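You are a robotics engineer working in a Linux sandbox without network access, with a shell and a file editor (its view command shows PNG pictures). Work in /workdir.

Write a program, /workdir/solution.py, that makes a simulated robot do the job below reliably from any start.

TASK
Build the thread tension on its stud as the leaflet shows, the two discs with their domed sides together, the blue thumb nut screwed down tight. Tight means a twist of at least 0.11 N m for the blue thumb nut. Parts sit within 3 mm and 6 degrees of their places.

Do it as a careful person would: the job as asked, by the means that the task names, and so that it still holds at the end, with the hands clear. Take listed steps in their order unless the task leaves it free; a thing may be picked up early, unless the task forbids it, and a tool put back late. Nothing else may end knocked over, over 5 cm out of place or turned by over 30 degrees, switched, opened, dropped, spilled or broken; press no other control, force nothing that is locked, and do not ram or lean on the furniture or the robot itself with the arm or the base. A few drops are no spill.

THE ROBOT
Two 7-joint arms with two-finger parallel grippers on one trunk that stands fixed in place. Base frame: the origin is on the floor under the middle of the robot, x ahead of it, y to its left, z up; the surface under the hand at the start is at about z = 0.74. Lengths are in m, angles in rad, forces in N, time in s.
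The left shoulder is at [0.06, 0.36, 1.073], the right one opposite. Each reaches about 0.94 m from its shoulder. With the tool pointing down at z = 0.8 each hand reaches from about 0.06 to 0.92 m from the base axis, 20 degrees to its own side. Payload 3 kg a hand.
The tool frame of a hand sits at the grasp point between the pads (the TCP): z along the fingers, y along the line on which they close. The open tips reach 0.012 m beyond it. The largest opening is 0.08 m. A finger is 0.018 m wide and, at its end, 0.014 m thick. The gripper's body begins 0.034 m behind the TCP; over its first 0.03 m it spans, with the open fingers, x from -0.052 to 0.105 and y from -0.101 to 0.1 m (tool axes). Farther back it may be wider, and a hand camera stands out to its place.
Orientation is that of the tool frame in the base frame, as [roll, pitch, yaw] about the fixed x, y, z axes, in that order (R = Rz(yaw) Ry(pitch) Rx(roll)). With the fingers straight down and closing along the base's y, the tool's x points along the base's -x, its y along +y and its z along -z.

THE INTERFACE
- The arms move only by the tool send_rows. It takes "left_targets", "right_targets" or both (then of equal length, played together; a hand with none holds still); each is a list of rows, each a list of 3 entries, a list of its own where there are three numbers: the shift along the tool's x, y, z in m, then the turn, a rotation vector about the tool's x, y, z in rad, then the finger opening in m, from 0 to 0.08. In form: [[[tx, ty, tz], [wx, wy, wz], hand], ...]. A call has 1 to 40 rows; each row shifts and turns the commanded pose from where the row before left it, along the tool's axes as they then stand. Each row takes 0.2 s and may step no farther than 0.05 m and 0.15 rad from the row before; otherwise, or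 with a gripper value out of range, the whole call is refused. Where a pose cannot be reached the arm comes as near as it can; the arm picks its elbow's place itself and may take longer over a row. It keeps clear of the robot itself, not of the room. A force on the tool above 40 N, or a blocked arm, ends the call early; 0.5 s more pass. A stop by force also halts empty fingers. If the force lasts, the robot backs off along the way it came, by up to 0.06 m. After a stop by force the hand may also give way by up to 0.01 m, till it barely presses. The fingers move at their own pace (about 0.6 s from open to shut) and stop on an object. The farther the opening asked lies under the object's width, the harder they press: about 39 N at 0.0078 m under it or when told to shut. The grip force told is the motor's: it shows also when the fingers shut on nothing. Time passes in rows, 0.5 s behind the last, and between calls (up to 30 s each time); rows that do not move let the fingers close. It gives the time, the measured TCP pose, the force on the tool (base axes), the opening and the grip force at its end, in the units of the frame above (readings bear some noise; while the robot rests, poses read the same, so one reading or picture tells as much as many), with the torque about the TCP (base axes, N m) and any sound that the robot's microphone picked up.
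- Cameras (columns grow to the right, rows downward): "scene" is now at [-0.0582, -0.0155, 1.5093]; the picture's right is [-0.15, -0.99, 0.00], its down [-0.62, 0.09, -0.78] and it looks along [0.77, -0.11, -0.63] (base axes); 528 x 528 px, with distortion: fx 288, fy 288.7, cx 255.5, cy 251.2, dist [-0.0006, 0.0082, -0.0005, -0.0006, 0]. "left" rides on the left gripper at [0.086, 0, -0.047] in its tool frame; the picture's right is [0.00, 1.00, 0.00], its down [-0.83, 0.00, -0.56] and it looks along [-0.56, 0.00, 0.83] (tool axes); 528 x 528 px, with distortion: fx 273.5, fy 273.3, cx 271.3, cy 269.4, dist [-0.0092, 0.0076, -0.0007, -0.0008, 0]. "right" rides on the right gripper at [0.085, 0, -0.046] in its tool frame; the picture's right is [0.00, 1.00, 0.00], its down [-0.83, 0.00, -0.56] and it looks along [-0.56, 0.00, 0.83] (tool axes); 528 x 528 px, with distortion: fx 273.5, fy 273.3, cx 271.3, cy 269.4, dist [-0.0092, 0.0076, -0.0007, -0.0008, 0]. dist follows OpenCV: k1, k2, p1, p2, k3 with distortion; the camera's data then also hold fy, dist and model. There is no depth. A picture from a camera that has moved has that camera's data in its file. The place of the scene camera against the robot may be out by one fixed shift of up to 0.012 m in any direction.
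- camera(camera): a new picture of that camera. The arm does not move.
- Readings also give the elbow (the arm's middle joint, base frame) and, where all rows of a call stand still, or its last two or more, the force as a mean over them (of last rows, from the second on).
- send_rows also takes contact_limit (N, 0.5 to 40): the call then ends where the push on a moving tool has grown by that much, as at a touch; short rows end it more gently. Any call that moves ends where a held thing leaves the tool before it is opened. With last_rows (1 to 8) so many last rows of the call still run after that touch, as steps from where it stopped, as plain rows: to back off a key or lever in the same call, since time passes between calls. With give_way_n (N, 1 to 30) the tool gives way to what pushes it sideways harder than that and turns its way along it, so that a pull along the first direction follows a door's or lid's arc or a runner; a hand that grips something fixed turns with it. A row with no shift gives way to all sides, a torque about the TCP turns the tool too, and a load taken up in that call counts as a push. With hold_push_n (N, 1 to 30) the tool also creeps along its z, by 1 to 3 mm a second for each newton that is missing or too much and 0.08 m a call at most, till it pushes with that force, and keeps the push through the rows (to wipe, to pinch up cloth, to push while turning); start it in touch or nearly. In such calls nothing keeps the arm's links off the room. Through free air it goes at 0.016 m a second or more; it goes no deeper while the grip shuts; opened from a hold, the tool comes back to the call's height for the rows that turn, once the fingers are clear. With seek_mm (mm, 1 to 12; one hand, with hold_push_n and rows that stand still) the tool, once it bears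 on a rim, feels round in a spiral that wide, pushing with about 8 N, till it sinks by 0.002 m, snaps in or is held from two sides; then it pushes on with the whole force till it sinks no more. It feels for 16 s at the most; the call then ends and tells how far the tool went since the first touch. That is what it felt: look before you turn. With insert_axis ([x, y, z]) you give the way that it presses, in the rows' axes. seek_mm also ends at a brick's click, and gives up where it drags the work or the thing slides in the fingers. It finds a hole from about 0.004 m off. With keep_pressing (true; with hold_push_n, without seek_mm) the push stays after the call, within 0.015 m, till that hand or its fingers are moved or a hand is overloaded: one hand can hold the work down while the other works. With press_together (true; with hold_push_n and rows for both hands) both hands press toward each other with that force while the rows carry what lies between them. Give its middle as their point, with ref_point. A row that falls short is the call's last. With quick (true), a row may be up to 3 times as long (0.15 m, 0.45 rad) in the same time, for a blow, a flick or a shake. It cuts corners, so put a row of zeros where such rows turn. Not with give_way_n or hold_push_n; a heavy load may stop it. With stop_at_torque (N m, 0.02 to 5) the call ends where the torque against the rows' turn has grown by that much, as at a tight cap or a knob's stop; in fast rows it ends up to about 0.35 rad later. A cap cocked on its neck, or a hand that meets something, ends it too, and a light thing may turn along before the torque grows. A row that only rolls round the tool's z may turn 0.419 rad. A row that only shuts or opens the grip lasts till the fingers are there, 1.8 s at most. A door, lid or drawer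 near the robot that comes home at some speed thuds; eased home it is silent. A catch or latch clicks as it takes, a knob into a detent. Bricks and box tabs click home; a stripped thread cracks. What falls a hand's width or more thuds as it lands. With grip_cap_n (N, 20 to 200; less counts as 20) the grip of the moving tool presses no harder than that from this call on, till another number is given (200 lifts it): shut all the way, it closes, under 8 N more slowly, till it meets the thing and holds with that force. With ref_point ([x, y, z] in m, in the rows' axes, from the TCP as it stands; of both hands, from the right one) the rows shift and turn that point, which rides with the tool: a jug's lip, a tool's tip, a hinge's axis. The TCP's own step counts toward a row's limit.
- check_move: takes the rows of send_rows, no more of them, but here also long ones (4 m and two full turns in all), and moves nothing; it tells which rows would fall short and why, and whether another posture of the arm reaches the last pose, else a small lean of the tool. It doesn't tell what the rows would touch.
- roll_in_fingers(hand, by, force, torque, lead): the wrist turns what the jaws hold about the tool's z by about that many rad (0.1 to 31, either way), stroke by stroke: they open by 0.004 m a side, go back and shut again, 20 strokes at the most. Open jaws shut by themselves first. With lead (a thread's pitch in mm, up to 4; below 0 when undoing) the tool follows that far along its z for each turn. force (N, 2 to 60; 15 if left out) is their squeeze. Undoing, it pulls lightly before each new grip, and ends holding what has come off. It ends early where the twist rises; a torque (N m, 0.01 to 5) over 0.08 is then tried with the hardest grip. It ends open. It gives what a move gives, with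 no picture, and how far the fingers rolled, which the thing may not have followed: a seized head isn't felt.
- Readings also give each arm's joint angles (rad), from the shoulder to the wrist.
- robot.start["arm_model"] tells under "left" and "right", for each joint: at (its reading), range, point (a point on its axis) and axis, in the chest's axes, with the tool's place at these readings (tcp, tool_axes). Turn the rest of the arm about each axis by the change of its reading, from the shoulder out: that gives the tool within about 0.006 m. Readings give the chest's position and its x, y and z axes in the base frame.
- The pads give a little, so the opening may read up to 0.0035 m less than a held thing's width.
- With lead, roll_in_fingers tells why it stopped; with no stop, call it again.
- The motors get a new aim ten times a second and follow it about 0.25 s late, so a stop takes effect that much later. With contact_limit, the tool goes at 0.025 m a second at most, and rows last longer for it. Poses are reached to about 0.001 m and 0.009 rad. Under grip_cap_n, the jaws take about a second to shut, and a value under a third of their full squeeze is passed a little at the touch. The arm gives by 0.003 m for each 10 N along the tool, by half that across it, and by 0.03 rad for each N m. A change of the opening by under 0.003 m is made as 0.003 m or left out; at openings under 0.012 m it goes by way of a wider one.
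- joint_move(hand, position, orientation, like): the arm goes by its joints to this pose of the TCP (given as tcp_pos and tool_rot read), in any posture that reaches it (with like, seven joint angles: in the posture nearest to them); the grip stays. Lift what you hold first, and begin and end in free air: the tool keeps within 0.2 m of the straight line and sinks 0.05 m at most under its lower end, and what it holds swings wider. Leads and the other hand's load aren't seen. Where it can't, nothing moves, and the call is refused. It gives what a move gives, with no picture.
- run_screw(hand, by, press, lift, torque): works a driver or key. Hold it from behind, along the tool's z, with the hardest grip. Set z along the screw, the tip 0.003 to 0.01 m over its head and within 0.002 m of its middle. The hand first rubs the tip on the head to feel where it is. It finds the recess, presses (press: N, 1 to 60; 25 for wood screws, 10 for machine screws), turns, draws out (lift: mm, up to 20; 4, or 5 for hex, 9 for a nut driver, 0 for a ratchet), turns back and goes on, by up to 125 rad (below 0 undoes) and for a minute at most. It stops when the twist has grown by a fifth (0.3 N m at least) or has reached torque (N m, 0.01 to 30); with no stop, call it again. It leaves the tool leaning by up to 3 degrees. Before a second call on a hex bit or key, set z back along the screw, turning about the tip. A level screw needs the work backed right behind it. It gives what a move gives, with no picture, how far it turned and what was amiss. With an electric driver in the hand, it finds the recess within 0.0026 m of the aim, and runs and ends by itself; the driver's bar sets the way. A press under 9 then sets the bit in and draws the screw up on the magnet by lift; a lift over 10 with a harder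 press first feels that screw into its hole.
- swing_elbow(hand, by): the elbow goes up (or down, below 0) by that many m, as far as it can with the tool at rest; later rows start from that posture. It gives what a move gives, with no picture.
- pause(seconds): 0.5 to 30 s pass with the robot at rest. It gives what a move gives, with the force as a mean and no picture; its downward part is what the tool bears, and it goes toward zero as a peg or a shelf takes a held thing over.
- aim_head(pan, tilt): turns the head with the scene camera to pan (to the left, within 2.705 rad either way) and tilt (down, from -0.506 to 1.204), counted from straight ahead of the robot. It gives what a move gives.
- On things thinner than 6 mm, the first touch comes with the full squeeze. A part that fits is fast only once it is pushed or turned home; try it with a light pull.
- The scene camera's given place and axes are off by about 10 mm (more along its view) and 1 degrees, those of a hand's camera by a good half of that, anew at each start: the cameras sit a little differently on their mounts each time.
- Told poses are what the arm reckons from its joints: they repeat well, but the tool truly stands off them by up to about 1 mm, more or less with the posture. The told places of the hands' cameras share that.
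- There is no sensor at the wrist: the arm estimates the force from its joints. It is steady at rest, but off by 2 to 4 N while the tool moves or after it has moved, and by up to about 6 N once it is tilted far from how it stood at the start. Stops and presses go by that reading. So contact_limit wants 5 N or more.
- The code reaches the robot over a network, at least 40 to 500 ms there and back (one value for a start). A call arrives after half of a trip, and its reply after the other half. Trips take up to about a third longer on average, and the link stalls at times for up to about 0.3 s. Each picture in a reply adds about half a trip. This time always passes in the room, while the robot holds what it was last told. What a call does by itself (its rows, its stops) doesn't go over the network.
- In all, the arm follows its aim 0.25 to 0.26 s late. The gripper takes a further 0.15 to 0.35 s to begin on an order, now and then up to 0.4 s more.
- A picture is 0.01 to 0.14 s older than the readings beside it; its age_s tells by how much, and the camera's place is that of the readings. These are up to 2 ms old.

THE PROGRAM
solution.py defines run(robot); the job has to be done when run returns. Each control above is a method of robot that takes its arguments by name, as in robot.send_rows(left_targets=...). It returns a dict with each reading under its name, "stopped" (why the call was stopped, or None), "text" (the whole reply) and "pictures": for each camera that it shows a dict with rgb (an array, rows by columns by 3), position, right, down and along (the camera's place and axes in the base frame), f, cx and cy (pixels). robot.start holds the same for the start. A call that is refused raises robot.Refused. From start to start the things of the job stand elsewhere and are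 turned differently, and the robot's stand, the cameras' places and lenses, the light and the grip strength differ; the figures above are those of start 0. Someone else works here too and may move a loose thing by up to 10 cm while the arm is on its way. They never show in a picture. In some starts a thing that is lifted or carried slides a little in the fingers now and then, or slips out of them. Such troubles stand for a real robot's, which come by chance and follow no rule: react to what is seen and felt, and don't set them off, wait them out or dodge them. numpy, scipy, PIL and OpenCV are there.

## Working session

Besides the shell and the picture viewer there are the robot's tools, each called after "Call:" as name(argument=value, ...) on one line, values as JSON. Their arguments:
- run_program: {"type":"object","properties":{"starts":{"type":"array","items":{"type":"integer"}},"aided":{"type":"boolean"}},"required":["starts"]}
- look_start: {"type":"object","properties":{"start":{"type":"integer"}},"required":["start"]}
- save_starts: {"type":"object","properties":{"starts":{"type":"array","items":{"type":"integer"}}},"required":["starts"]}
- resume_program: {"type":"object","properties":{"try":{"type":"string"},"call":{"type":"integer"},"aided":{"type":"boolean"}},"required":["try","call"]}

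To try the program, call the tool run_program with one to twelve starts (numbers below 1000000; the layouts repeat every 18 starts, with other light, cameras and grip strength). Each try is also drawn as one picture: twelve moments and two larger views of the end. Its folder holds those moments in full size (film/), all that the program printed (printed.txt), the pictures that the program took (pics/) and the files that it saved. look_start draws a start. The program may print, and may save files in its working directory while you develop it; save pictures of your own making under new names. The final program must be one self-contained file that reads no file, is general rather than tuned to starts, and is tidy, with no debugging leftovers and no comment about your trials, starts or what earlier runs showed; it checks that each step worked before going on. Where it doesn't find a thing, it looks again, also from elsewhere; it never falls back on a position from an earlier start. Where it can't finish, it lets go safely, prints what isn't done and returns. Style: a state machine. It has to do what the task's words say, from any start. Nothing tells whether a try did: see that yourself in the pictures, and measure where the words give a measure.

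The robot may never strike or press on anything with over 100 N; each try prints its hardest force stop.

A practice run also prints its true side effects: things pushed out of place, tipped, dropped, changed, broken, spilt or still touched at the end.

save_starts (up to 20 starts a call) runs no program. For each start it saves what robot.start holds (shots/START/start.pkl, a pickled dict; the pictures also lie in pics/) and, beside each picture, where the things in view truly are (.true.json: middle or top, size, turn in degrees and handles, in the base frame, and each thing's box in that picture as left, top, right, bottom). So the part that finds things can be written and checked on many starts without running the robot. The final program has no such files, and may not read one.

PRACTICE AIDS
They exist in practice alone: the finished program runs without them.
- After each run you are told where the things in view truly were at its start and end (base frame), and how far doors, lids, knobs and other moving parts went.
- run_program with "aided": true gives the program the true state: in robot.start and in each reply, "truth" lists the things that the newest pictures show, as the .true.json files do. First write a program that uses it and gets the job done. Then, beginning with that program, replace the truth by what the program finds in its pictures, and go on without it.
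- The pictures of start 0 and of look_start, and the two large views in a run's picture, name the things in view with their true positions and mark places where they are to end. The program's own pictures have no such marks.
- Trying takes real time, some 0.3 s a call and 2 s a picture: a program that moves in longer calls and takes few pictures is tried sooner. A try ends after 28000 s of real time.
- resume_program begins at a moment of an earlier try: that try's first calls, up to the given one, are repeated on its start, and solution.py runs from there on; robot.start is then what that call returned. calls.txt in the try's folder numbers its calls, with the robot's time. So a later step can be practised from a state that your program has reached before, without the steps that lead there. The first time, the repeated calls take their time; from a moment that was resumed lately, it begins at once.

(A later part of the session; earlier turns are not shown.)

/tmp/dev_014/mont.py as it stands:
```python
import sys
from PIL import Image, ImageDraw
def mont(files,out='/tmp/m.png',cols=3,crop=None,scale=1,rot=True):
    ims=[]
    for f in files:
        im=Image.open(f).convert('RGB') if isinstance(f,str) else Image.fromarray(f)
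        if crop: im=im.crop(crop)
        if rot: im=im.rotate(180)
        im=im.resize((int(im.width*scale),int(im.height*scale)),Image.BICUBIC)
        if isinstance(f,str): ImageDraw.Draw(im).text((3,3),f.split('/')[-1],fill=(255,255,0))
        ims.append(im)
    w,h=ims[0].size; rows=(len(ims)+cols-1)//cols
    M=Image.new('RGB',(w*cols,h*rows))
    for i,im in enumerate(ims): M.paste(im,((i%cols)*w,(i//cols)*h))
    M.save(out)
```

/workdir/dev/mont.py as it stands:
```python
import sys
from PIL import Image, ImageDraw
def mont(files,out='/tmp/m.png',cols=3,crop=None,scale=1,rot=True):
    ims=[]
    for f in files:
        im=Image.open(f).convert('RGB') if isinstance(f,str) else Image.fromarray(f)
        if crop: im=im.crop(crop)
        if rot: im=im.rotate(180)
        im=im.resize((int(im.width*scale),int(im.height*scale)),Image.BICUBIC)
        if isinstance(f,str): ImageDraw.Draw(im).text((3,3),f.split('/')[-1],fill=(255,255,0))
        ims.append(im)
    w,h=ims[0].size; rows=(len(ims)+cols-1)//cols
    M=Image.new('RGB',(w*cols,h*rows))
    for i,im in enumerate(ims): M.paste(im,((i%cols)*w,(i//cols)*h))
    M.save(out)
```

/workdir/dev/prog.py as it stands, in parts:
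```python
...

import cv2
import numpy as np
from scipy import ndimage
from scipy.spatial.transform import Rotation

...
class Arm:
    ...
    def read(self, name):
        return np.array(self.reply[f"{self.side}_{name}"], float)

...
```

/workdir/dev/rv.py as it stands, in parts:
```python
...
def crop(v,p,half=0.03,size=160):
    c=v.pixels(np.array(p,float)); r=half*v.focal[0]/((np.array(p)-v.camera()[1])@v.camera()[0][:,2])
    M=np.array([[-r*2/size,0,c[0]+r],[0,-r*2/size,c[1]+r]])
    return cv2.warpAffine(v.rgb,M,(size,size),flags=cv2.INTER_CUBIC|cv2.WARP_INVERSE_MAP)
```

View /tmp/m.png

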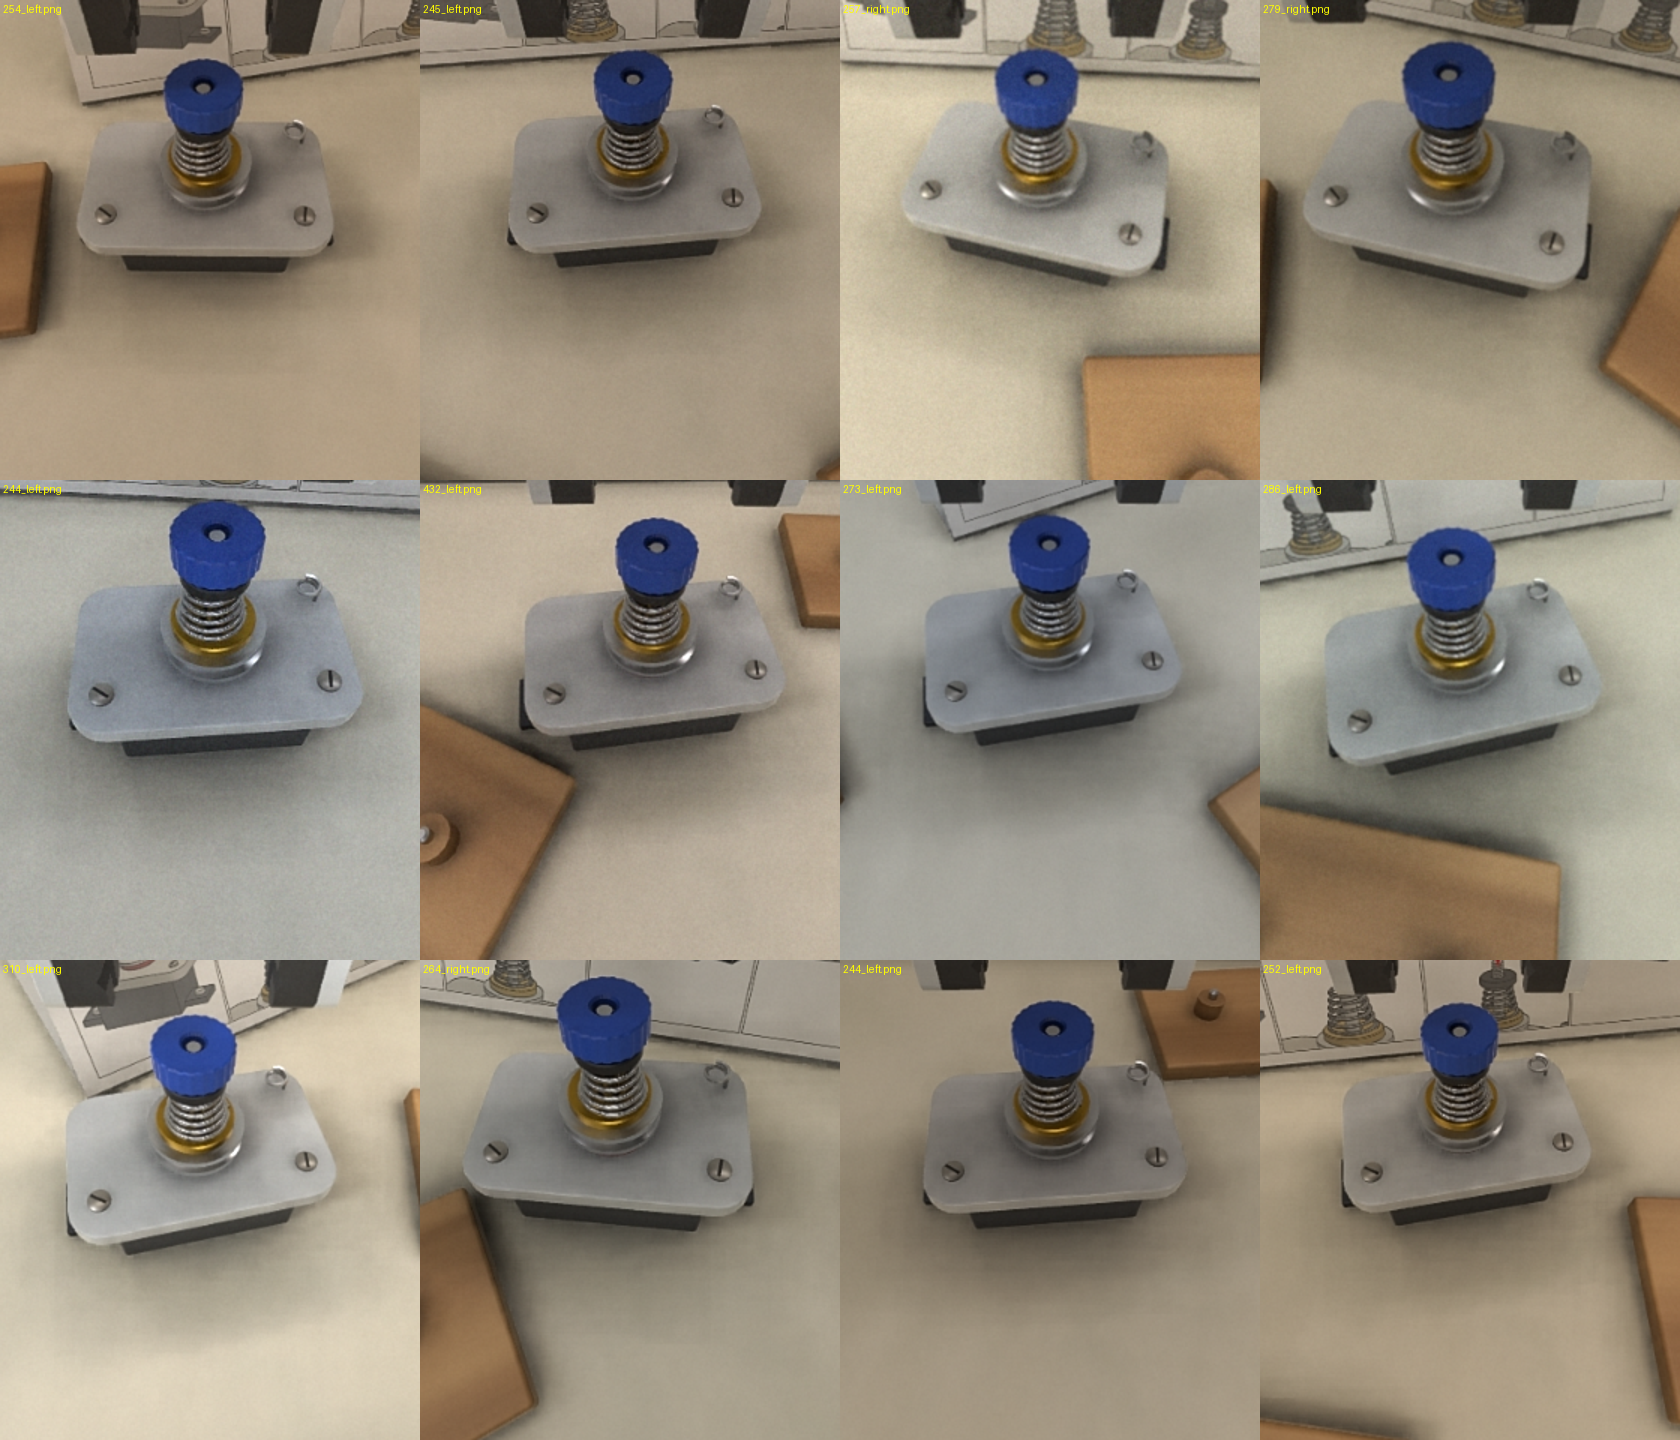

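View /workdir/runs/043_start209/film.png

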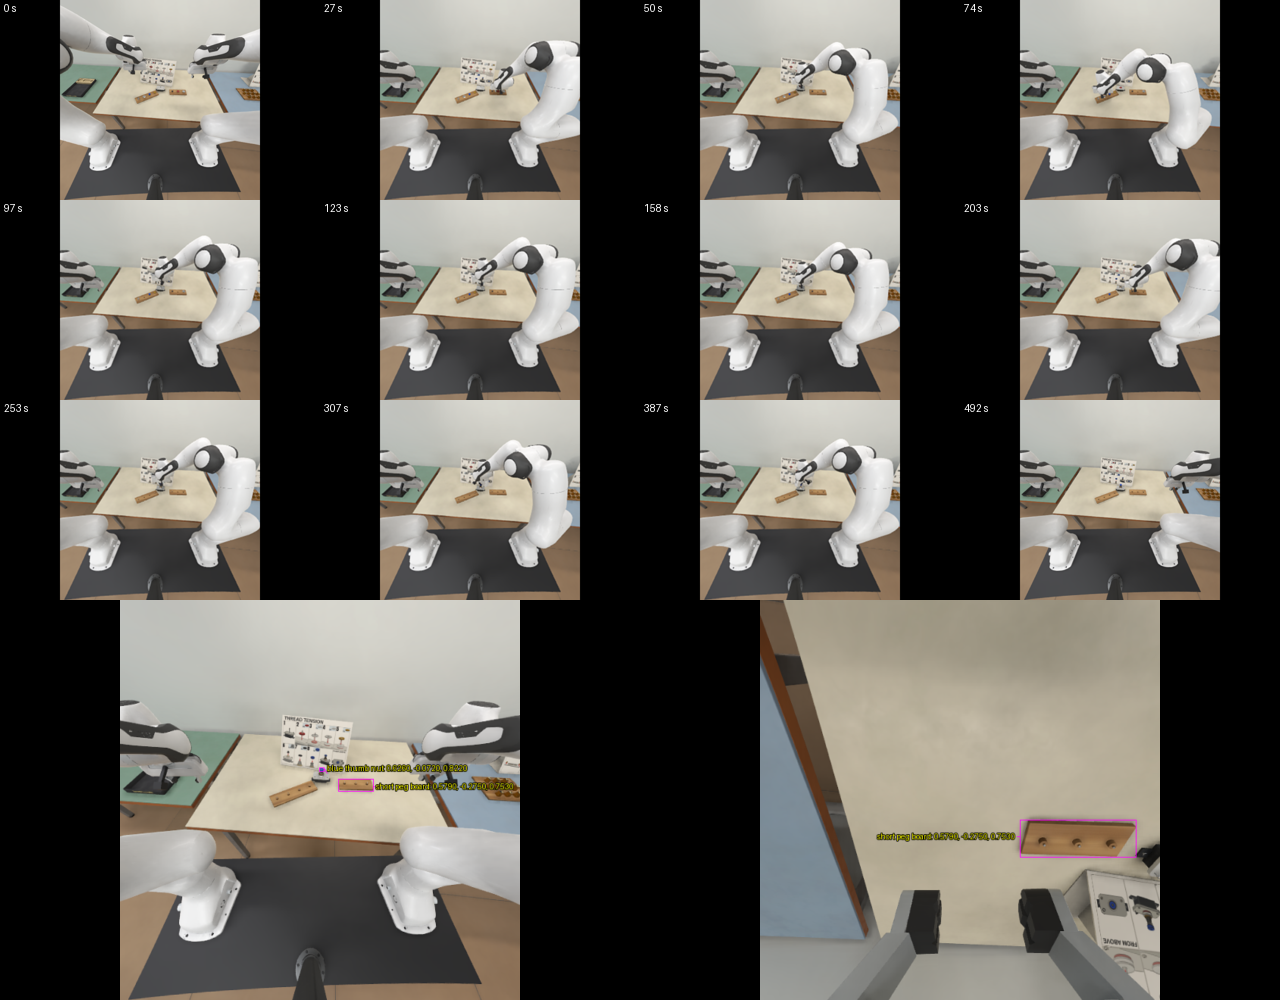

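Call:
run_program(starts=[212,213,214,215,216,217,230,231,232,233,234,235])

```text
start 212: the program ran to its end; ended at 527 s after 207 calls; force stops 0; side effects: none; picture: runs/044_start212/film.png
truly, at the start (base frame, m): red felt washer middle [0.679, -0.135, 0.764], turned -110.0 degrees; tension disc middle [0.614, 0.292, 0.764], turned -78.0 degrees; tension disc middle [0.656, -0.197, 0.764], turned -110.0 degrees; brass release washer middle [0.642, 0.163, 0.764], turned -78.0 degrees; cone spring middle [0.601, 0.357, 0.771], turned -78.0 degrees; black stop washer middle [0.702, -0.073, 0.764], turned -110.0 degrees; blue thumb nut middle [0.628, 0.228, 0.768], turned -78.0 degrees; short peg board middle [0.679, -0.135, 0.753], turned -110.0 degrees; long peg board middle [0.621, 0.26, 0.753], turned -78.0 degrees; leaflet middle [0.996, -0.01, 0.873], turned -93.0 degrees
truly, at the end (base frame, m): tension disc middle [0.734, 0.042, 0.784], turned -78.0 degrees; tension disc middle [0.733, 0.042, 0.789], turned -110.0 degrees; brass release washer middle [0.733, 0.042, 0.793], turned -40.0 degrees; cone spring middle [0.734, 0.041, 0.804], turned -78.0 degrees; black stop washer middle [0.734, 0.042, 0.814], turned -118.0 degrees; blue thumb nut middle [0.733, 0.042, 0.822], turned -91.0 degrees; long peg board middle [0.621, 0.26, 0.753], turned -78.0 degrees
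The red felt washer is in place.
The tension disc, dome up is in place.
The tension disc, dome down is in place.
The brass release washer is in place.
The cone spring is in place.
The black stop washer is in place.
The twist on the blue thumb nut has reached 0.2 N m.
The blue thumb nut is in place.

start 213: the program ran to its end; ended at 494 s after 210 calls; force stops 0; side effects: none; picture: runs/044_start213/film.png
truly, at the start (base frame, m): red felt washer middle [0.695, -0.26, 0.764], turned -100.0 degrees; tension disc middle [0.685, 0.19, 0.764], turned -104.0 degrees; tension disc middle [0.684, -0.326, 0.764], turned -100.0 degrees; brass release washer middle [0.652, 0.062, 0.764], turned -104.0 degrees; cone spring middle [0.701, 0.254, 0.771], turned -104.0 degrees; black stop washer middle [0.706, -0.195, 0.764], turned -100.0 degrees; blue thumb nut middle [0.668, 0.126, 0.768], turned -104.0 degrees; long peg board middle [0.677, 0.158, 0.753], turned -104.0 degrees; short peg board middle [0.695, -0.26, 0.753], turned -100.0 degrees
truly, at the end (base frame, m): red felt washer middle [0.725, -0.043, 0.78], turned -99.0 degrees; tension disc middle [0.725, -0.043, 0.784], turned -104.0 degrees; tension disc middle [0.724, -0.043, 0.789], turned -108.0 degrees; brass release washer middle [0.725, -0.043, 0.793], turned -105.0 degrees; cone spring middle [0.724, -0.043, 0.804], turned -134.0 degrees; black stop washer middle [0.724, -0.043, 0.814], turned -130.0 degrees; blue thumb nut middle [0.725, -0.043, 0.822], turned -119.0 degrees
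The red felt washer is in place.
The tension disc, dome up is in place.
The tension disc, dome down is in place.
The brass release washer is in place.
The cone spring is in place.
The black stop washer is in place.
The twist on the blue thumb nut has reached 0.2 N m.
The blue thumb nut is in place.

start 214: the program ran to its end; ended at 503 s after 214 calls; force stops 0; side effects: none; picture: runs/044_start214/film.png
truly, at the start (base frame, m): red felt washer middle [0.566, -0.251, 0.764], turned -100.0 degrees; tension disc middle [0.511, 0.113, 0.764], turned -106.0 degrees; tension disc middle [0.555, -0.316, 0.764], turned -100.0 degrees; brass release washer middle [0.474, -0.014, 0.764], turned -106.0 degrees; cone spring middle [0.53, 0.176, 0.771], turned -106.0 degrees; black stop washer middle [0.577, -0.186, 0.764], turned -100.0 degrees; blue thumb nut middle [0.493, 0.049, 0.768], turned -106.0 degrees; long peg board middle [0.502, 0.081, 0.753], turned -106.0 degrees; short peg board middle [0.566, -0.251, 0.753], turned -100.0 degrees
truly, at the end (base frame, m): red felt washer middle [0.611, -0.088, 0.78], turned -100.0 degrees; tension disc middle [0.611, -0.087, 0.784], turned -106.0 degrees; tension disc middle [0.611, -0.087, 0.789], turned -101.0 degrees; brass release washer middle [0.611, -0.088, 0.793], turned -106.0 degrees; cone spring middle [0.612, -0.087, 0.804], turned -106.0 degrees; blue thumb nut middle [0.611, -0.088, 0.822], turned -120.0 degrees; short peg board middle [0.566, -0.251, 0.753], turned -100.0 degrees
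The red felt washer is in place.
The tension disc, dome up is in place.
The tension disc, dome down is in place.
The brass release washer is in place.
The cone spring is in place.
The black stop washer is in place.
The twist on the blue thumb nut has reached 0.2 N m.
The blue thumb nut is in place.

start 215: the program ran to its end; ended at 535 s after 226 calls; force stops 0; side effects: none; picture: runs/044_start215/film.png
truly, at the start (base frame, m): red felt washer middle [0.7, -0.254, 0.764], turned -61.0 degrees; tension disc middle [0.714, 0.112, 0.764], turned -78.0 degrees; tension disc middle [0.732, -0.312, 0.764], turned -61.0 degrees; brass release washer middle [0.741, -0.018, 0.764], turned -78.0 degrees; cone spring middle [0.701, 0.176, 0.771], turned -78.0 degrees; black stop washer middle [0.668, -0.196, 0.764], turned -61.0 degrees; blue thumb nut middle [0.727, 0.047, 0.768], turned -78.0 degrees; long peg board middle [0.721, 0.079, 0.753], turned -78.0 degrees; short peg board middle [0.7, -0.254, 0.753], turned -61.0 degrees
truly, at the end (base frame, m): red felt washer middle [0.78, -0.11, 0.78], turned -61.0 degrees; tension disc middle [0.78, -0.11, 0.784], turned -77.0 degrees; tension disc middle [0.78, -0.11, 0.789], turned -83.0 degrees; brass release washer middle [0.78, -0.11, 0.793], turned -41.0 degrees; cone spring middle [0.78, -0.11, 0.804], turned -70.0 degrees; black stop washer middle [0.78, -0.11, 0.814], turned -61.0 degrees; blue thumb nut middle [0.78, -0.11, 0.822], turned -86.0 degrees
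The red felt washer is in place.
The tension disc, dome up is in place.
The tension disc, dome down is in place.
The brass release washer is in place.
The cone spring is in place.
The black stop washer is in place.
The twist on the blue thumb nut has reached 0.2 N m.
The blue thumb nut is in place.

start 216: the program ran to its end; ended at 483 s after 199 calls; force stops 0; side effects: none; picture: runs/044_start216/film.png
truly, at the start (base frame, m): red felt washer middle [0.577, -0.3, 0.764], turned -79.0 degrees; tension disc middle [0.658, 0.07, 0.764], turned -107.0 degrees; tension disc middle [0.589, -0.365, 0.764], turned -79.0 degrees; brass release washer middle [0.618, -0.056, 0.764], turned -107.0 degrees; cone spring middle [0.677, 0.133, 0.771], turned -107.0 degrees; black stop washer middle [0.565, -0.235, 0.764], turned -79.0 degrees; blue thumb nut middle [0.638, 0.007, 0.768], turned -107.0 degrees; short peg board middle [0.577, -0.3, 0.753], turned -79.0 degrees; long peg board middle [0.648, 0.038, 0.753], turned -107.0 degrees
truly, at the end (base frame, m): red felt washer middle [0.669, -0.175, 0.78], turned -79.0 degrees; tension disc middle [0.669, -0.175, 0.784], turned -106.0 degrees; tension disc middle [0.67, -0.175, 0.789], turned -80.0 degrees; brass release washer middle [0.67, -0.175, 0.793], turned -107.0 degrees; cone spring middle [0.67, -0.176, 0.804], turned -130.0 degrees; black stop washer middle [0.669, -0.176, 0.814], turned -79.0 degrees; blue thumb nut middle [0.669, -0.175, 0.822], turned -116.0 degrees; short peg board middle [0.577, -0.3, 0.753], turned -79.0 degrees
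The red felt washer is in place.
The tension disc, dome up is in place.
The tension disc, dome down is in place.
The brass release washer is in place.
The cone spring is in place.
The black stop washer is in place.
The twist on the blue thumb nut has reached 0.2 N m.
The blue thumb nut is in place.

start 217: the program ran to its end; ended at 536 s after 224 calls; force stops 0; side effects: none; picture: runs/044_start217/film.png
truly, at the start (base frame, m): red felt washer middle [0.71, -0.095, 0.764], turned -55.0 degrees; tension disc middle [0.743, 0.371, 0.764], turned -91.0 degrees; tension disc middle [0.748, -0.149, 0.764], turned -55.0 degrees; brass release washer middle [0.741, 0.239, 0.764], turned -91.0 degrees; cone spring middle [0.743, 0.437, 0.771], turned -91.0 degrees; black stop washer middle [0.673, -0.041, 0.764], turned -55.0 degrees; blue thumb nut middle [0.742, 0.305, 0.768], turned -91.0 degrees; short peg board middle [0.71, -0.095, 0.753], turned -55.0 degrees; long peg board middle [0.742, 0.338, 0.753], turned -91.0 degrees
truly, at the end (base frame, m): tension disc middle [0.796, 0.108, 0.784], turned -91.0 degrees; tension disc middle [0.796, 0.107, 0.789], turned -31.0 degrees; brass release washer middle [0.796, 0.108, 0.793], turned -91.0 degrees; cone spring middle [0.795, 0.109, 0.804], turned -90.0 degrees; black stop washer middle [0.795, 0.108, 0.814], turned -55.0 degrees; blue thumb nut middle [0.796, 0.108, 0.822], turned -115.0 degrees
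The red felt washer is in place.
The tension disc, dome up is in place.
The tension disc, dome down is in place.
The brass release washer is in place.
The cone spring is in place.
The black stop washer is in place.
The twist on the blue thumb nut has reached 0.2 N m.
The blue thumb nut is in place.

start 230: the program ran to its end; ended at 477 s after 208 calls; force stops 0; side effects: none; picture: runs/044_start230/film.png
truly, at the start (base frame, m): red felt washer middle [0.679, -0.135, 0.764], turned -110.0 degrees; tension disc middle [0.614, 0.293, 0.764], turned -78.0 degrees; tension disc middle [0.656, -0.196, 0.764], turned -110.0 degrees; brass release washer middle [0.642, 0.163, 0.764], turned -78.0 degrees; cone spring middle [0.601, 0.357, 0.771], turned -78.0 degrees; black stop washer middle [0.702, -0.073, 0.764], turned -110.0 degrees; blue thumb nut middle [0.628, 0.228, 0.768], turned -78.0 degrees; long peg board middle [0.621, 0.26, 0.753], turned -78.0 degrees; short peg board middle [0.679, -0.135, 0.753], turned -110.0 degrees
truly, at the end (base frame, m): tension disc middle [0.733, 0.042, 0.784], turned -78.0 degrees; tension disc middle [0.733, 0.042, 0.789], turned -117.0 degrees; brass release washer middle [0.734, 0.042, 0.793], turned -44.0 degrees; cone spring middle [0.734, 0.042, 0.804], turned -74.0 degrees; black stop washer middle [0.733, 0.042, 0.814], turned -119.0 degrees; blue thumb nut middle [0.733, 0.042, 0.822], turned -90.0 degrees; long peg board middle [0.621, 0.26, 0.753], turned -78.0 degrees
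The red felt washer is in place.
The tension disc, dome up is in place.
The tension disc, dome down is in place.
The brass release washer is in place.
The cone spring is in place.
The black stop washer is in place.
The twist on the blue thumb nut has reached 0.2 N m.
The blue thumb nut is in place.

start 231: the program ran to its end; ended at 553 s after 218 calls; force stops 0; side effects: none; picture: runs/044_start231/film.png
truly, at the start (base frame, m): red felt washer middle [0.695, -0.26, 0.764], turned -100.0 degrees; tension disc middle [0.685, 0.19, 0.764], turned -104.0 degrees; tension disc middle [0.684, -0.326, 0.764], turned -100.0 degrees; brass release washer middle [0.652, 0.062, 0.764], turned -104.0 degrees; cone spring middle [0.701, 0.254, 0.771], turned -104.0 degrees; black stop washer middle [0.706, -0.195, 0.764], turned -100.0 degrees; blue thumb nut middle [0.668, 0.126, 0.768], turned -104.0 degrees; long peg board middle [0.677, 0.158, 0.753], turned -104.0 degrees; short peg board middle [0.695, -0.26, 0.753], turned -100.0 degrees
truly, at the end (base frame, m): red felt washer middle [0.725, -0.043, 0.78], turned -100.0 degrees; tension disc middle [0.725, -0.043, 0.784], turned -105.0 degrees; tension disc middle [0.724, -0.043, 0.789], turned -109.0 degrees; brass release washer middle [0.724, -0.043, 0.793], turned -104.0 degrees; cone spring middle [0.724, -0.044, 0.804], turned -134.0 degrees; black stop washer middle [0.725, -0.043, 0.814], turned -100.0 degrees; blue thumb nut middle [0.725, -0.043, 0.822], turned -115.0 degrees
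The red felt washer is in place.
The tension disc, dome up is in place.
The tension disc, dome down is in place.
The brass release washer is in place.
The cone spring is in place.
The black stop washer is in place.
The twist on the blue thumb nut has reached 0.2 N m.
The blue thumb nut is in place.

start 232: the program ran to its end; ended at 517 s after 206 calls; force stops 0; side effects: none; picture: runs/044_start232/film.png
truly, at the start (base frame, m): red felt washer middle [0.566, -0.251, 0.764], turned -100.0 degrees; tension disc middle [0.511, 0.113, 0.764], turned -106.0 degrees; tension disc middle [0.555, -0.316, 0.764], turned -100.0 degrees; brass release washer middle [0.474, -0.014, 0.764], turned -106.0 degrees; cone spring middle [0.53, 0.176, 0.771], turned -106.0 degrees; black stop washer middle [0.577, -0.186, 0.764], turned -100.0 degrees; blue thumb nut middle [0.493, 0.049, 0.768], turned -106.0 degrees; long peg board middle [0.502, 0.081, 0.753], turned -106.0 degrees; short peg board middle [0.566, -0.251, 0.753], turned -100.0 degrees; leaflet middle [0.834, -0.119, 0.873], turned -74.0 degrees
truly, at the end (base frame, m): red felt washer middle [0.611, -0.088, 0.78], turned -100.0 degrees; tension disc middle [0.611, -0.087, 0.784], turned -106.0 degrees; tension disc middle [0.611, -0.088, 0.789], turned -100.0 degrees; brass release washer middle [0.611, -0.087, 0.793], turned -107.0 degrees; cone spring middle [0.611, -0.088, 0.804], turned -106.0 degrees; black stop washer middle [0.611, -0.087, 0.814], turned -108.0 degrees; blue thumb nut middle [0.611, -0.088, 0.822], turned -118.0 degrees; short peg board middle [0.566, -0.251, 0.753], turned -100.0 degrees
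The red felt washer is in place.
The tension disc, dome up is in place.
The tension disc, dome down is in place.
The brass release washer is in place.
The cone spring is in place.
The black stop washer is in place.
The twist on the blue thumb nut has reached 0.2 N m.
The blue thumb nut is in place.

start 233: the program ran to its end; ended at 580 s after 254 calls; force stops 0; side effects: none; picture: runs/044_start233/film.png
truly, at the start (base frame, m): red felt washer middle [0.7, -0.254, 0.764], turned -61.0 degrees; tension disc middle [0.714, 0.112, 0.764], turned -78.0 degrees; tension disc middle [0.732, -0.311, 0.764], turned -61.0 degrees; brass release washer middle [0.741, -0.017, 0.764], turned -78.0 degrees; cone spring middle [0.7, 0.177, 0.771], turned -78.0 degrees; black stop washer middle [0.668, -0.196, 0.764], turned -61.0 degrees; blue thumb nut middle [0.727, 0.047, 0.768], turned -78.0 degrees; long peg board middle [0.721, 0.08, 0.753], turned -78.0 degrees; short peg board middle [0.7, -0.254, 0.753], turned -61.0 degrees
truly, at the end (base frame, m): red felt washer middle [0.78, -0.11, 0.78], turned -79.0 degrees; tension disc middle [0.78, -0.109, 0.784], turned -78.0 degrees; tension disc middle [0.78, -0.11, 0.789], turned -38.0 degrees; brass release washer middle [0.78, -0.11, 0.793], turned -48.0 degrees; cone spring middle [0.779, -0.109, 0.804], turned -77.0 degrees; black stop washer middle [0.78, -0.109, 0.814], turned -61.0 degrees; blue thumb nut middle [0.78, -0.11, 0.822], turned -95.0 degrees
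The red felt washer is in place.
The tension disc, dome up is in place.
The tension disc, dome down is in place.
The brass release washer is in place.
The cone spring is in place.
The black stop washer is in place.
The twist on the blue thumb nut has reached 0.2 N m.
The blue thumb nut is in place.

start 234: the program ran to its end; ended at 444 s after 220 calls; force stops 0; side effects: none; picture: runs/044_start234/film.png
truly, at the start (base frame, m): red felt washer middle [0.577, -0.3, 0.764], turned -79.0 degrees; tension disc middle [0.658, 0.07, 0.764], turned -107.0 degrees; tension disc middle [0.59, -0.365, 0.764], turned -79.0 degrees; brass release washer middle [0.618, -0.056, 0.764], turned -107.0 degrees; cone spring middle [0.677, 0.133, 0.771], turned -107.0 degrees; black stop washer middle [0.565, -0.235, 0.764], turned -79.0 degrees; blue thumb nut middle [0.638, 0.007, 0.768], turned -107.0 degrees; short peg board middle [0.577, -0.3, 0.753], turned -79.0 degrees; long peg board middle [0.648, 0.038, 0.753], turned -107.0 degrees; leaflet middle [0.883, -0.258, 0.873], turned -112.0 degrees
truly, at the end (base frame, m): red felt washer middle [0.669, -0.175, 0.78], turned -79.0 degrees; tension disc middle [0.669, -0.175, 0.784], turned -106.0 degrees; tension disc middle [0.669, -0.175, 0.789], turned -94.0 degrees; brass release washer middle [0.67, -0.175, 0.793], turned -85.0 degrees; cone spring middle [0.669, -0.175, 0.804], turned -137.0 degrees; black stop washer middle [0.669, -0.175, 0.814], turned -78.0 degrees; blue thumb nut middle [0.669, -0.175, 0.822], turned -125.0 degrees; short peg board middle [0.577, -0.3, 0.753], turned -79.0 degrees
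The red felt washer is in place.
The tension disc, dome up is in place.
The tension disc, dome down is in place.
The brass release washer is in place.
The cone spring is in place.
The black stop washer is in place.
The twist on the blue thumb nut has reached 0.2 N m.
The blue thumb nut is in place.

start 235: the program ran to its end; ended at 508 s after 229 calls; force stops 0; side effects: none; picture: runs/044_start235/film.png
truly, at the start (base frame, m): red felt washer middle [0.71, -0.094, 0.764], turned -55.0 degrees; tension disc middle [0.742, 0.372, 0.764], turned -91.0 degrees; tension disc middle [0.748, -0.149, 0.764], turned -55.0 degrees; brass release washer middle [0.741, 0.24, 0.764], turned -91.0 degrees; cone spring middle [0.743, 0.438, 0.771], turned -91.0 degrees; black stop washer middle [0.673, -0.04, 0.764], turned -55.0 degrees; blue thumb nut middle [0.742, 0.306, 0.768], turned -91.0 degrees; short peg board middle [0.71, -0.094, 0.753], turned -55.0 degrees
truly, at the end (base frame, m): tension disc middle [0.796, 0.108, 0.784], turned -91.0 degrees; tension disc middle [0.795, 0.108, 0.789], turned -33.0 degrees; brass release washer middle [0.795, 0.108, 0.793], turned -91.0 degrees; cone spring middle [0.797, 0.107, 0.804], turned -90.0 degrees; black stop washer middle [0.796, 0.108, 0.814], turned -56.0 degrees; blue thumb nut middle [0.796, 0.108, 0.822], turned -111.0 degrees
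The red felt washer is in place.
The tension disc, dome up is in place.
The tension disc, dome down is in place.
The brass release washer is in place.
The cone spring is in place.
The black stop washer is in place.
The twist on the blue thumb nut has reached 0.2 N m.
The blue thumb nut is in place.
```

```bash
cd /workdir; head -c 1500 runs/044_start233/calls.txt; echo ...; tail -8 runs/044_start233/calls.txt | cut -c1-400; ls runs/044_start233/pics | grep png | tr '\n' ' '; echo; for d in runs/043_start* runs/044_start*; do echo "$d $(cmp -s $d/solution.py solution.py && echo same) torque:$(grep -c 'torque asked' $d/calls.txt) thud:$(grep -ci 'thud' $d/calls.txt) crack:$(grep -ci 'crack' $d/calls.txt) other:$(grep -v 'is in place\|has reached' $d/printed.txt | tr '\n' '|' | cut -c1-250)"; done
```

```text
1 1.6 s send_rows
2 2.5 s send_rows
3 2.6 s camera
4 4.0 s send_rows
5 4.9 s send_rows
6 5.1 s camera
7 10.0 s send_rows
8 13.3 s send_rows
9 13.5 s camera
10 16.3 s send_rows
11 16.5 s camera
12 19.7 s send_rows
13 19.9 s camera
14 24.2 s send_rows
15 26.7 s send_rows
16 26.9 s camera
17 28.1 s send_rows
18 29.4 s send_rows
19 32.1 s send_rows
20 32.3 s camera
21 36.0 s send_rows
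22 36.2 s camera
23 38.4 s send_rows
24 38.6 s camera
25 42.1 s send_rows
26 43.4 s send_rows
27 45.0 s send_rows
28 45.1 s camera
29 50.3 s send_rows
30 55.0 s send_rows
31 55.2 s camera
32 58.7 s send_rows
33 58.9 s camera
34 64.3 s send_rows
35 67.0 s send_rows
36 67.1 s camera
37 69.0 s send_rows
38 71.7 s send_rows
39 71.9 s camera
40 76.5 s send_rows
41 80.0 s send_rows
42 81.1 s send_rows
43 84.6 s send_rows
44 89.5 s send_rows
45 93.7 s send_rows
46 93.9 s camera
47 97.2 s send_rows
48 97.4 s camera
49 104.0 s send_rows
50 107.5 s send_rows
51 107.7 s camera
52 108.9 s send_rows
53 110.2 s send_rows
54 113.7 s send_rows
55 113.8 s camera
56 117.8 s send_rows
57 118.0 s camera
58 119.7 s send_rows
59 119.8 s camera
60 121.1 s send_rows
61 121.3 s camera
62 122.6 s send_rows
63 122.8 s camera
64 124.1 s send_rows
65 124.2 s camera
66 127.1 s send_rows
67 128.4 s send_rows
68 129.9 s send_rows
69 130.1 s camera
70 133.2 s send_rows
71 133.4 s camera
72 136.5 s send_rows
73 136.7 s camera
74 141.4 s send_rows
75 143.9 s send_rows
76 144.1 s camera
77 145.3 s send_rows
78 147.1 s send_rows
79 149...
247 542.7 s roll_in_fingers
248 544.8 s send_rows
249 559.0 s roll_in_fingers
250 560.9 s send_rows
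251 573.1 s roll_in_fingers
252 575.5 s send_rows
253 575.7 s camera
254 580.4 s send_rows
000_left.png 000_right.png 000_scene.png 003_left.png 006_right.png 011_right.png 013_right.png 016_right.png 020_right.png 025_right.png 027_right.png 030_right.png 035_right.png 039_left.png 042_left.png 046_left.png 050_left.png 059_right.png 062_right.png 066_right.png 071_right.png 074_right.png 076_right.png 078_right.png 080_right.png 083_right.png 087_right.png 090_right.png 092_right.png 096_right.png 101_right.png 103_right.png 105_right.png 108_right.png 110_right.png 112_right.png 117_right.png 119_right.png 122_right.png 125_right.png 130_right.png 132_right.png 134_right.png 136_right.png 139_right.png 141_right.png 145_right.png 149_left.png 151_left.png 155_left.png 158_left.png 167_right.png 169_right.png 173_right.png 176_right.png 178_right.png 180_right.png 182_right.png 185_right.png 189_right.png 191_right.png 193_right.png 197_right.png 201_right.png 203_right.png 205_right.png 209_right.png 211_right.png 213_right.png 215_right.png 217_right.png 221_right.png 223_right.png 226_right.png 229_right.png 232_right.png 234_right.png 236_right.png 238_right.png 243_right.png 297_right.png 
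runs/043_start200 same torque:0 thud:0 crack:0 other:
runs/043_start201 same torque:0 thud:0 crack:0 other:
runs/043_start202 same torque:0 thud:0 crack:0 other:
runs/043_start203 same torque:0 thud:0 crack:0 other:The cone spring has left the fingers; looking for it.|
runs/043_start204 same torque:0 thud:0 crack:0 other:
runs/043_start205 same torque:0 thud:0 crack:0 other:The cone spring has left the fingers; looking for it.|
runs/043_start206 same torque:0 thud:0 crack:0 other:
runs/043_start207 same torque:0 thud:0 crack:0 other:
runs/043_start208 same torque:0 thud:0 crack:0 other:
runs/043_start209 same torque:0 thud:0 crack:0 other:
runs/043_start210 same torque:0 thud:0 crack:0 other:
runs/043_start211 same torque:0 thud:0 crack:0 other:
runs/044_start212 same torque:0 thud:0 crack:0 other:
runs/044_start213 same torque:0 thud:0 crack:0 other:
runs/044_start214 same torque:0 thud:0 crack:0 other:
runs/044_start215 same torque:0 thud:0 crack:0 other:
runs/044_start216 same torque:0 thud:0 crack:0 other:
runs/044_start217 same torque:0 thud:0 crack:0 other:
runs/044_start230 same torque:0 thud:0 crack:0 other:
runs/044_start231 same torque:0 thud:0 crack:0 other:
runs/044_start232 same torque:0 thud:0 crack:0 other:
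runs/044_start233 same torque:0 thud:0 crack:0 other:
runs/044_start234 same torque:0 thud:0 crack:0 other:
runs/044_start235 same torque:0 thud:0 crack:0 other:
```

```bash
cd /workdir/dev; python3 -c "
import glob
from mont import mont
fs=[sorted(glob.glob(f'{d}/pics/*.png'))[-1] for d in sorted(glob.glob('../runs/044_start*'))]
mont(fs,cols=4,crop=(130,160,410,400),scale=1.5)
"
```

```text
(no output)
```

View /tmp/m.png

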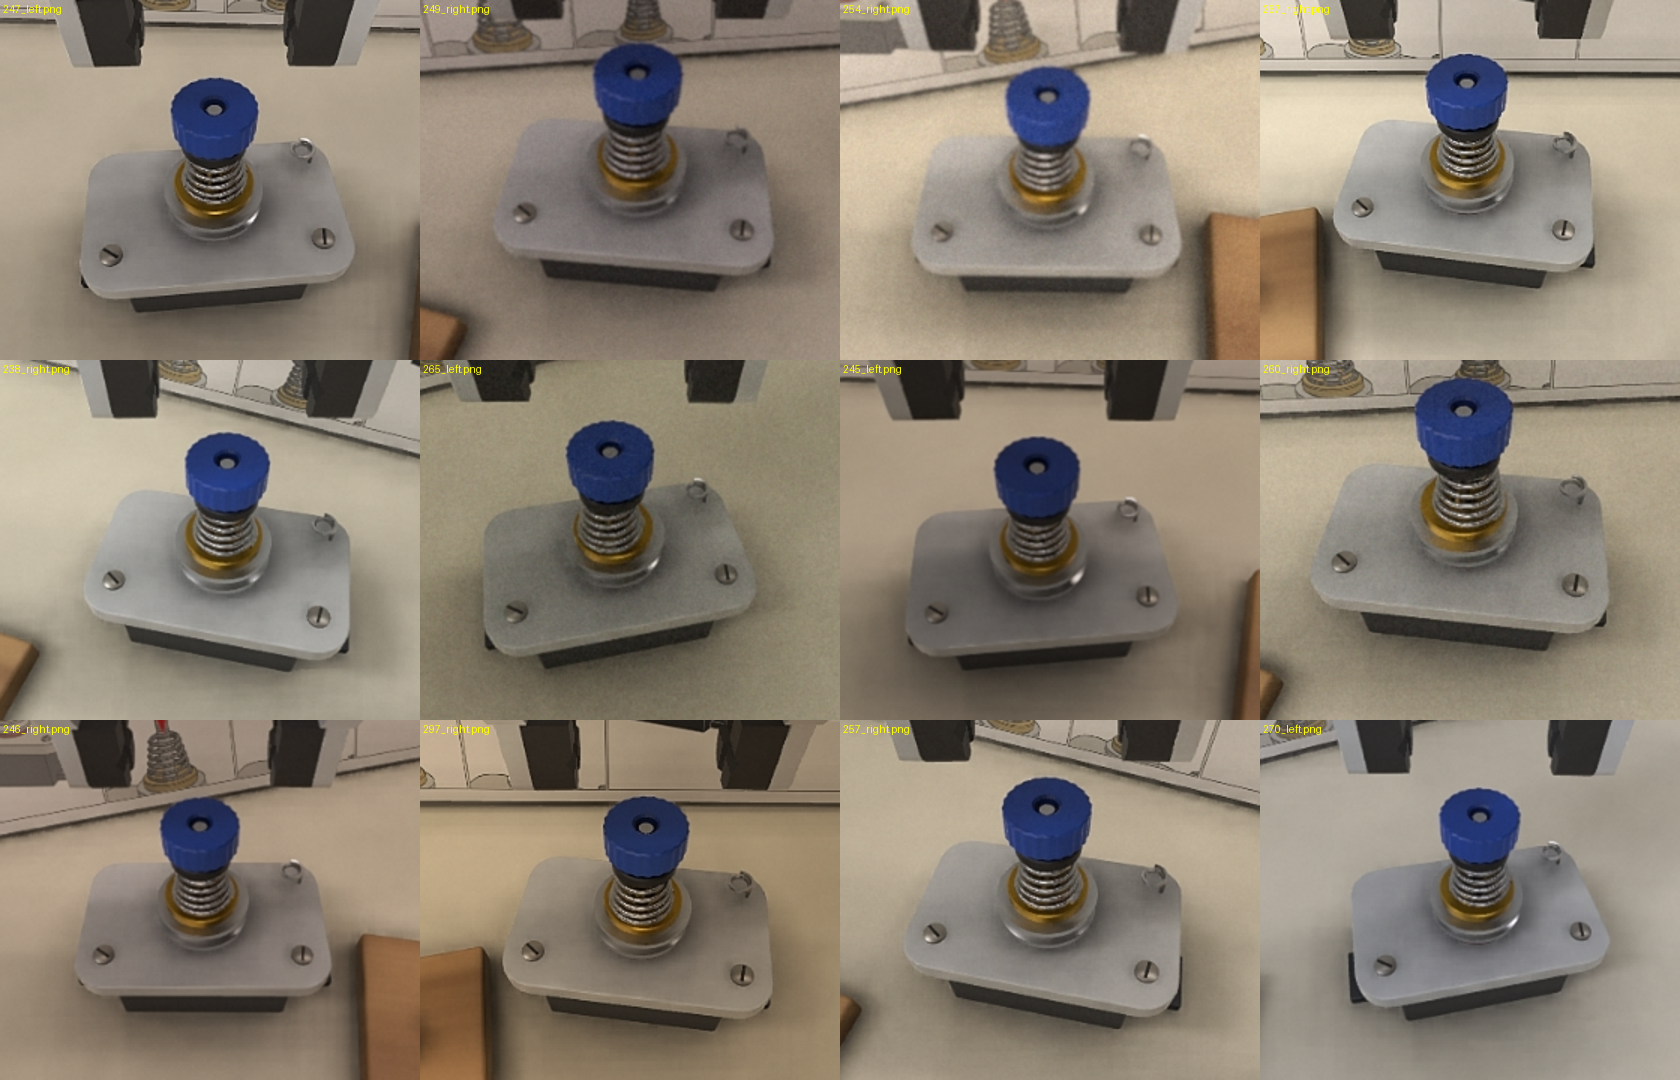

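```bash
cd /workdir; grep -l "has reached 0.2" runs/04[34]_start*/printed.txt | wc -l; cat runs/044_start233/pics/297_right.json; echo; cd dev; cat > /tmp/discs.py <<'E'
import glob, json, sys, numpy as np
from PIL import Image, ImageDraw
sys.path.insert(0,'/workdir')
import solution as S
def load(f):
    j=json.load(open(f[:-4]+'.json')); j['rgb']=np.array(Image.open(f).convert('RGB')); return j
for d in sorted(glob.glob('/workdir/runs/04[34]_start*')):
    fs=[f for f in sorted(glob.glob(d+'/pics/*.png')) if 'scene' not in f]
    js=[json.load(open(f[:-4]+'.json')) for f in fs]
    last=np.array(js[-1]['position'])
    print(d[-12:], [(f.split('/')[-1][:3]) for f,j in zip(fs,js) if np.linalg.norm(np.array(j['position'])[:2]-last[:2])<0.03 and abs(j['position'][2]-last[2])<0.004])
E
python3 /tmp/discs.py
```

```text
24
{"position": [0.694, -0.1092, 0.9044], "right": [-0.0024, 1.0, 0.0035], "down": [0.8269, 0.0, 0.5623], "along": [0.5623, 0.0042, -0.8269], "f": 273.5, "cx": 271.3, "cy": 269.4, "fy": 273.3, "dist": [-0.0092, 0.0076, -0.0007, -0.0008, 0], "model": "radial", "age_s": 0.039}
043_start200 ['010', '036', '073', '101', '123', '150', '176', '198', '254']
043_start201 ['010', '039', '069', '095', '119', '143', '164', '188', '245']
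043_start202 ['010', '034', '066', '091', '125', '154', '179', '199', '257']
043_start203 ['011', '034', '063', '087', '108', '134', '178', '183', '199', '225', '279']
043_start204 ['011', '040', '065', '093', '122', '144', '167', '188', '244']
043_start205 ['010', '050', '076', '104', '134', '159', '163', '173', '182', '191', '200', '209', '218', '235', '250', '361', '380', '432']
043_start206 ['011', '046', '076', '126', '154', '174', '195', '218', '273']
043_start207 ['010', '061', '092', '139', '160', '180', '199', '232', '286']
043_start208 ['011', '065', '091', '118', '166', '189', '209', '230', '256', '310']
043_start209 ['011', '043', '077', '101', '127', '148', '176', '208', '264']
043_start210 ['010', '033', '057', '084', '113', '138', '166', '187', '244']
043_start211 ['011', '039', '070', '101', '122', '147', '170', '196', '252']
044_start212 ['011', '034', '070', '097', '119', '147', '166', '172', '192', '247']
044_start213 ['010', '034', '066', '093', '115', '144', '168', '193', '249']
044_start214 ['011', '047', '083', '106', '128', '150', '155', '172', '198', '254']
044_start215 ['010', '036', '083', '106', '129', '170', '192', '212', '267']
044_start216 ['011', '039', '063', '093', '117', '142', '162', '182', '238']
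044_start217 ['011', '033', '067', '112', '139', '166', '186', '207', '265']
044_start230 ['010', '040', '070', '095', '121', '143', '164', '189', '245']
044_start231 ['011', '043', '077', '108', '129', '158', '179', '205', '260']
044_start232 ['011', '038', '070', '093', '120', '141', '146', '169', '190', '246']
044_start233 ['011', '035', '087', '117', '122', '145', '189', '221', '243', '297']
044_start234 ['011', '044', '068', '091', '120', '147', '175', '201', '257']
044_start235 ['011', '035', '068', '117', '140', '167', '194', '215', '270']
```

```bash
cd /workdir/dev; cat > /tmp/discs.py <<'E'
import glob, json, sys, numpy as np
from PIL import Image, ImageDraw
sys.dont_write_bytecode=True
sys.path.insert(0,'/workdir')
import solution as S
def load(f):
    j=json.load(open(f[:-4]+'.json')); j['rgb']=np.array(Image.open(f).convert('RGB')); return j
tiles=[]
for d in sorted(glob.glob('/workdir/runs/04[34]_start*')):
    fs=[f for f in sorted(glob.glob(d+'/pics/*.png')) if 'scene' not in f]
    js=[json.load(open(f[:-4]+'.json')) for f in fs]
    last=np.array(js[-1]['position'])
    sel=[f for f,j in zip(fs,js) if np.linalg.norm(np.array(j['position'])[:2]-last[:2])<0.03 and abs(j['position'][2]-last[2])<0.004]
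    im=load(sel[1])['rgb'].astype(float)
    red=(im[...,0]>1.6*im[...,1])&(im[...,1]<1.3*im[...,2]+5); red[:200]=0; red[340:]=0; red[:,:200]=0; red[:,340:]=0
    v,u=np.median(np.argwhere(red),0).astype(int)
    for f in sel[2:4]:
        t=Image.open(f).convert('RGB').crop((u-40,v-32,u+40,v+48)).rotate(180).resize((220,220),Image.BICUBIC)
        a=np.array(t).astype(float); lo,hi=np.percentile(a,[1,99.7]); t=Image.fromarray(((a-lo)/(hi-lo)*255).clip(0,255).astype('uint8'))
        ImageDraw.Draw(t).text((3,3),d[-3:]+' '+f.split('/')[-1][:3],fill=(255,0,0)); tiles.append(t)
M=Image.new('RGB',(220*8,220*6))
for i,t in enumerate(tiles): M.paste(t,(i%8*220,i//8*220))
M.save('/tmp/m2.png')
E
python3 /tmp/discs.py
```

```text
numpy/_core/fromnumeric.py:3860: RuntimeWarning: Mean of empty slice.
  return _methods._mean(a, axis=axis, dtype=dtype,
numpy/_core/_methods.py:136: RuntimeWarning: invalid value encountered in divide
  ret = um.true_divide(
/tmp/discs.py:16: RuntimeWarning: invalid value encountered in cast
  v,u=np.median(np.argwhere(red),0).astype(int)
/tmp/discs.py:18: RuntimeWarning: overflow encountered in scalar subtract
  t=Image.open(f).convert('RGB').crop((u-40,v-32,u+40,v+48)).rotate(180).resize((220,220),Image.BICUBIC)
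Traceback (most recent call last):
  File "/tmp/discs.py", line 18, in <module>
    t=Image.open(f).convert('RGB').crop((u-40,v-32,u+40,v+48)).rotate(180).resize((220,220),Image.BICUBIC)
      ~~~~~~~~~~~~~~~~~~~~~~~~~~~~~~~~~^^^^^^^^^^^^^^^^^^^^^^^
ValueError: Coordinate 'right' is less than 'left'
```

View /tmp/m2.png

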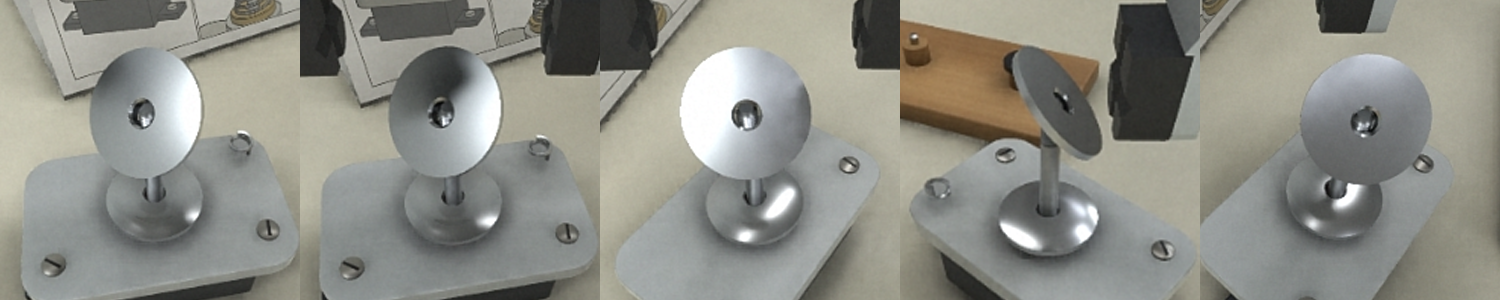

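```bash
cd /workdir/dev; rm -f /tmp/m2.png; python3 - <<'E'
s=open('/tmp/discs.py').read()
a=s.index("    red=(im"); b=s.index("    for f in sel[2:4]")
s=s[:a]+"""    import cv2
    L=np.log(im+6); r=cv2.blur((L[...,0]-2*L[...,1]+L[...,2]),(45,45))[170:350,190:350]
    v,u=np.add(np.unravel_index(r.argmax(),r.shape),(170,190))
"""+s[b:]
open('/tmp/discs.py','w').write(s.replace('/tmp/m2.png','/tmp/discs.png'))
E
python3 /tmp/discs.py && echo ok
```

```text
ok
```

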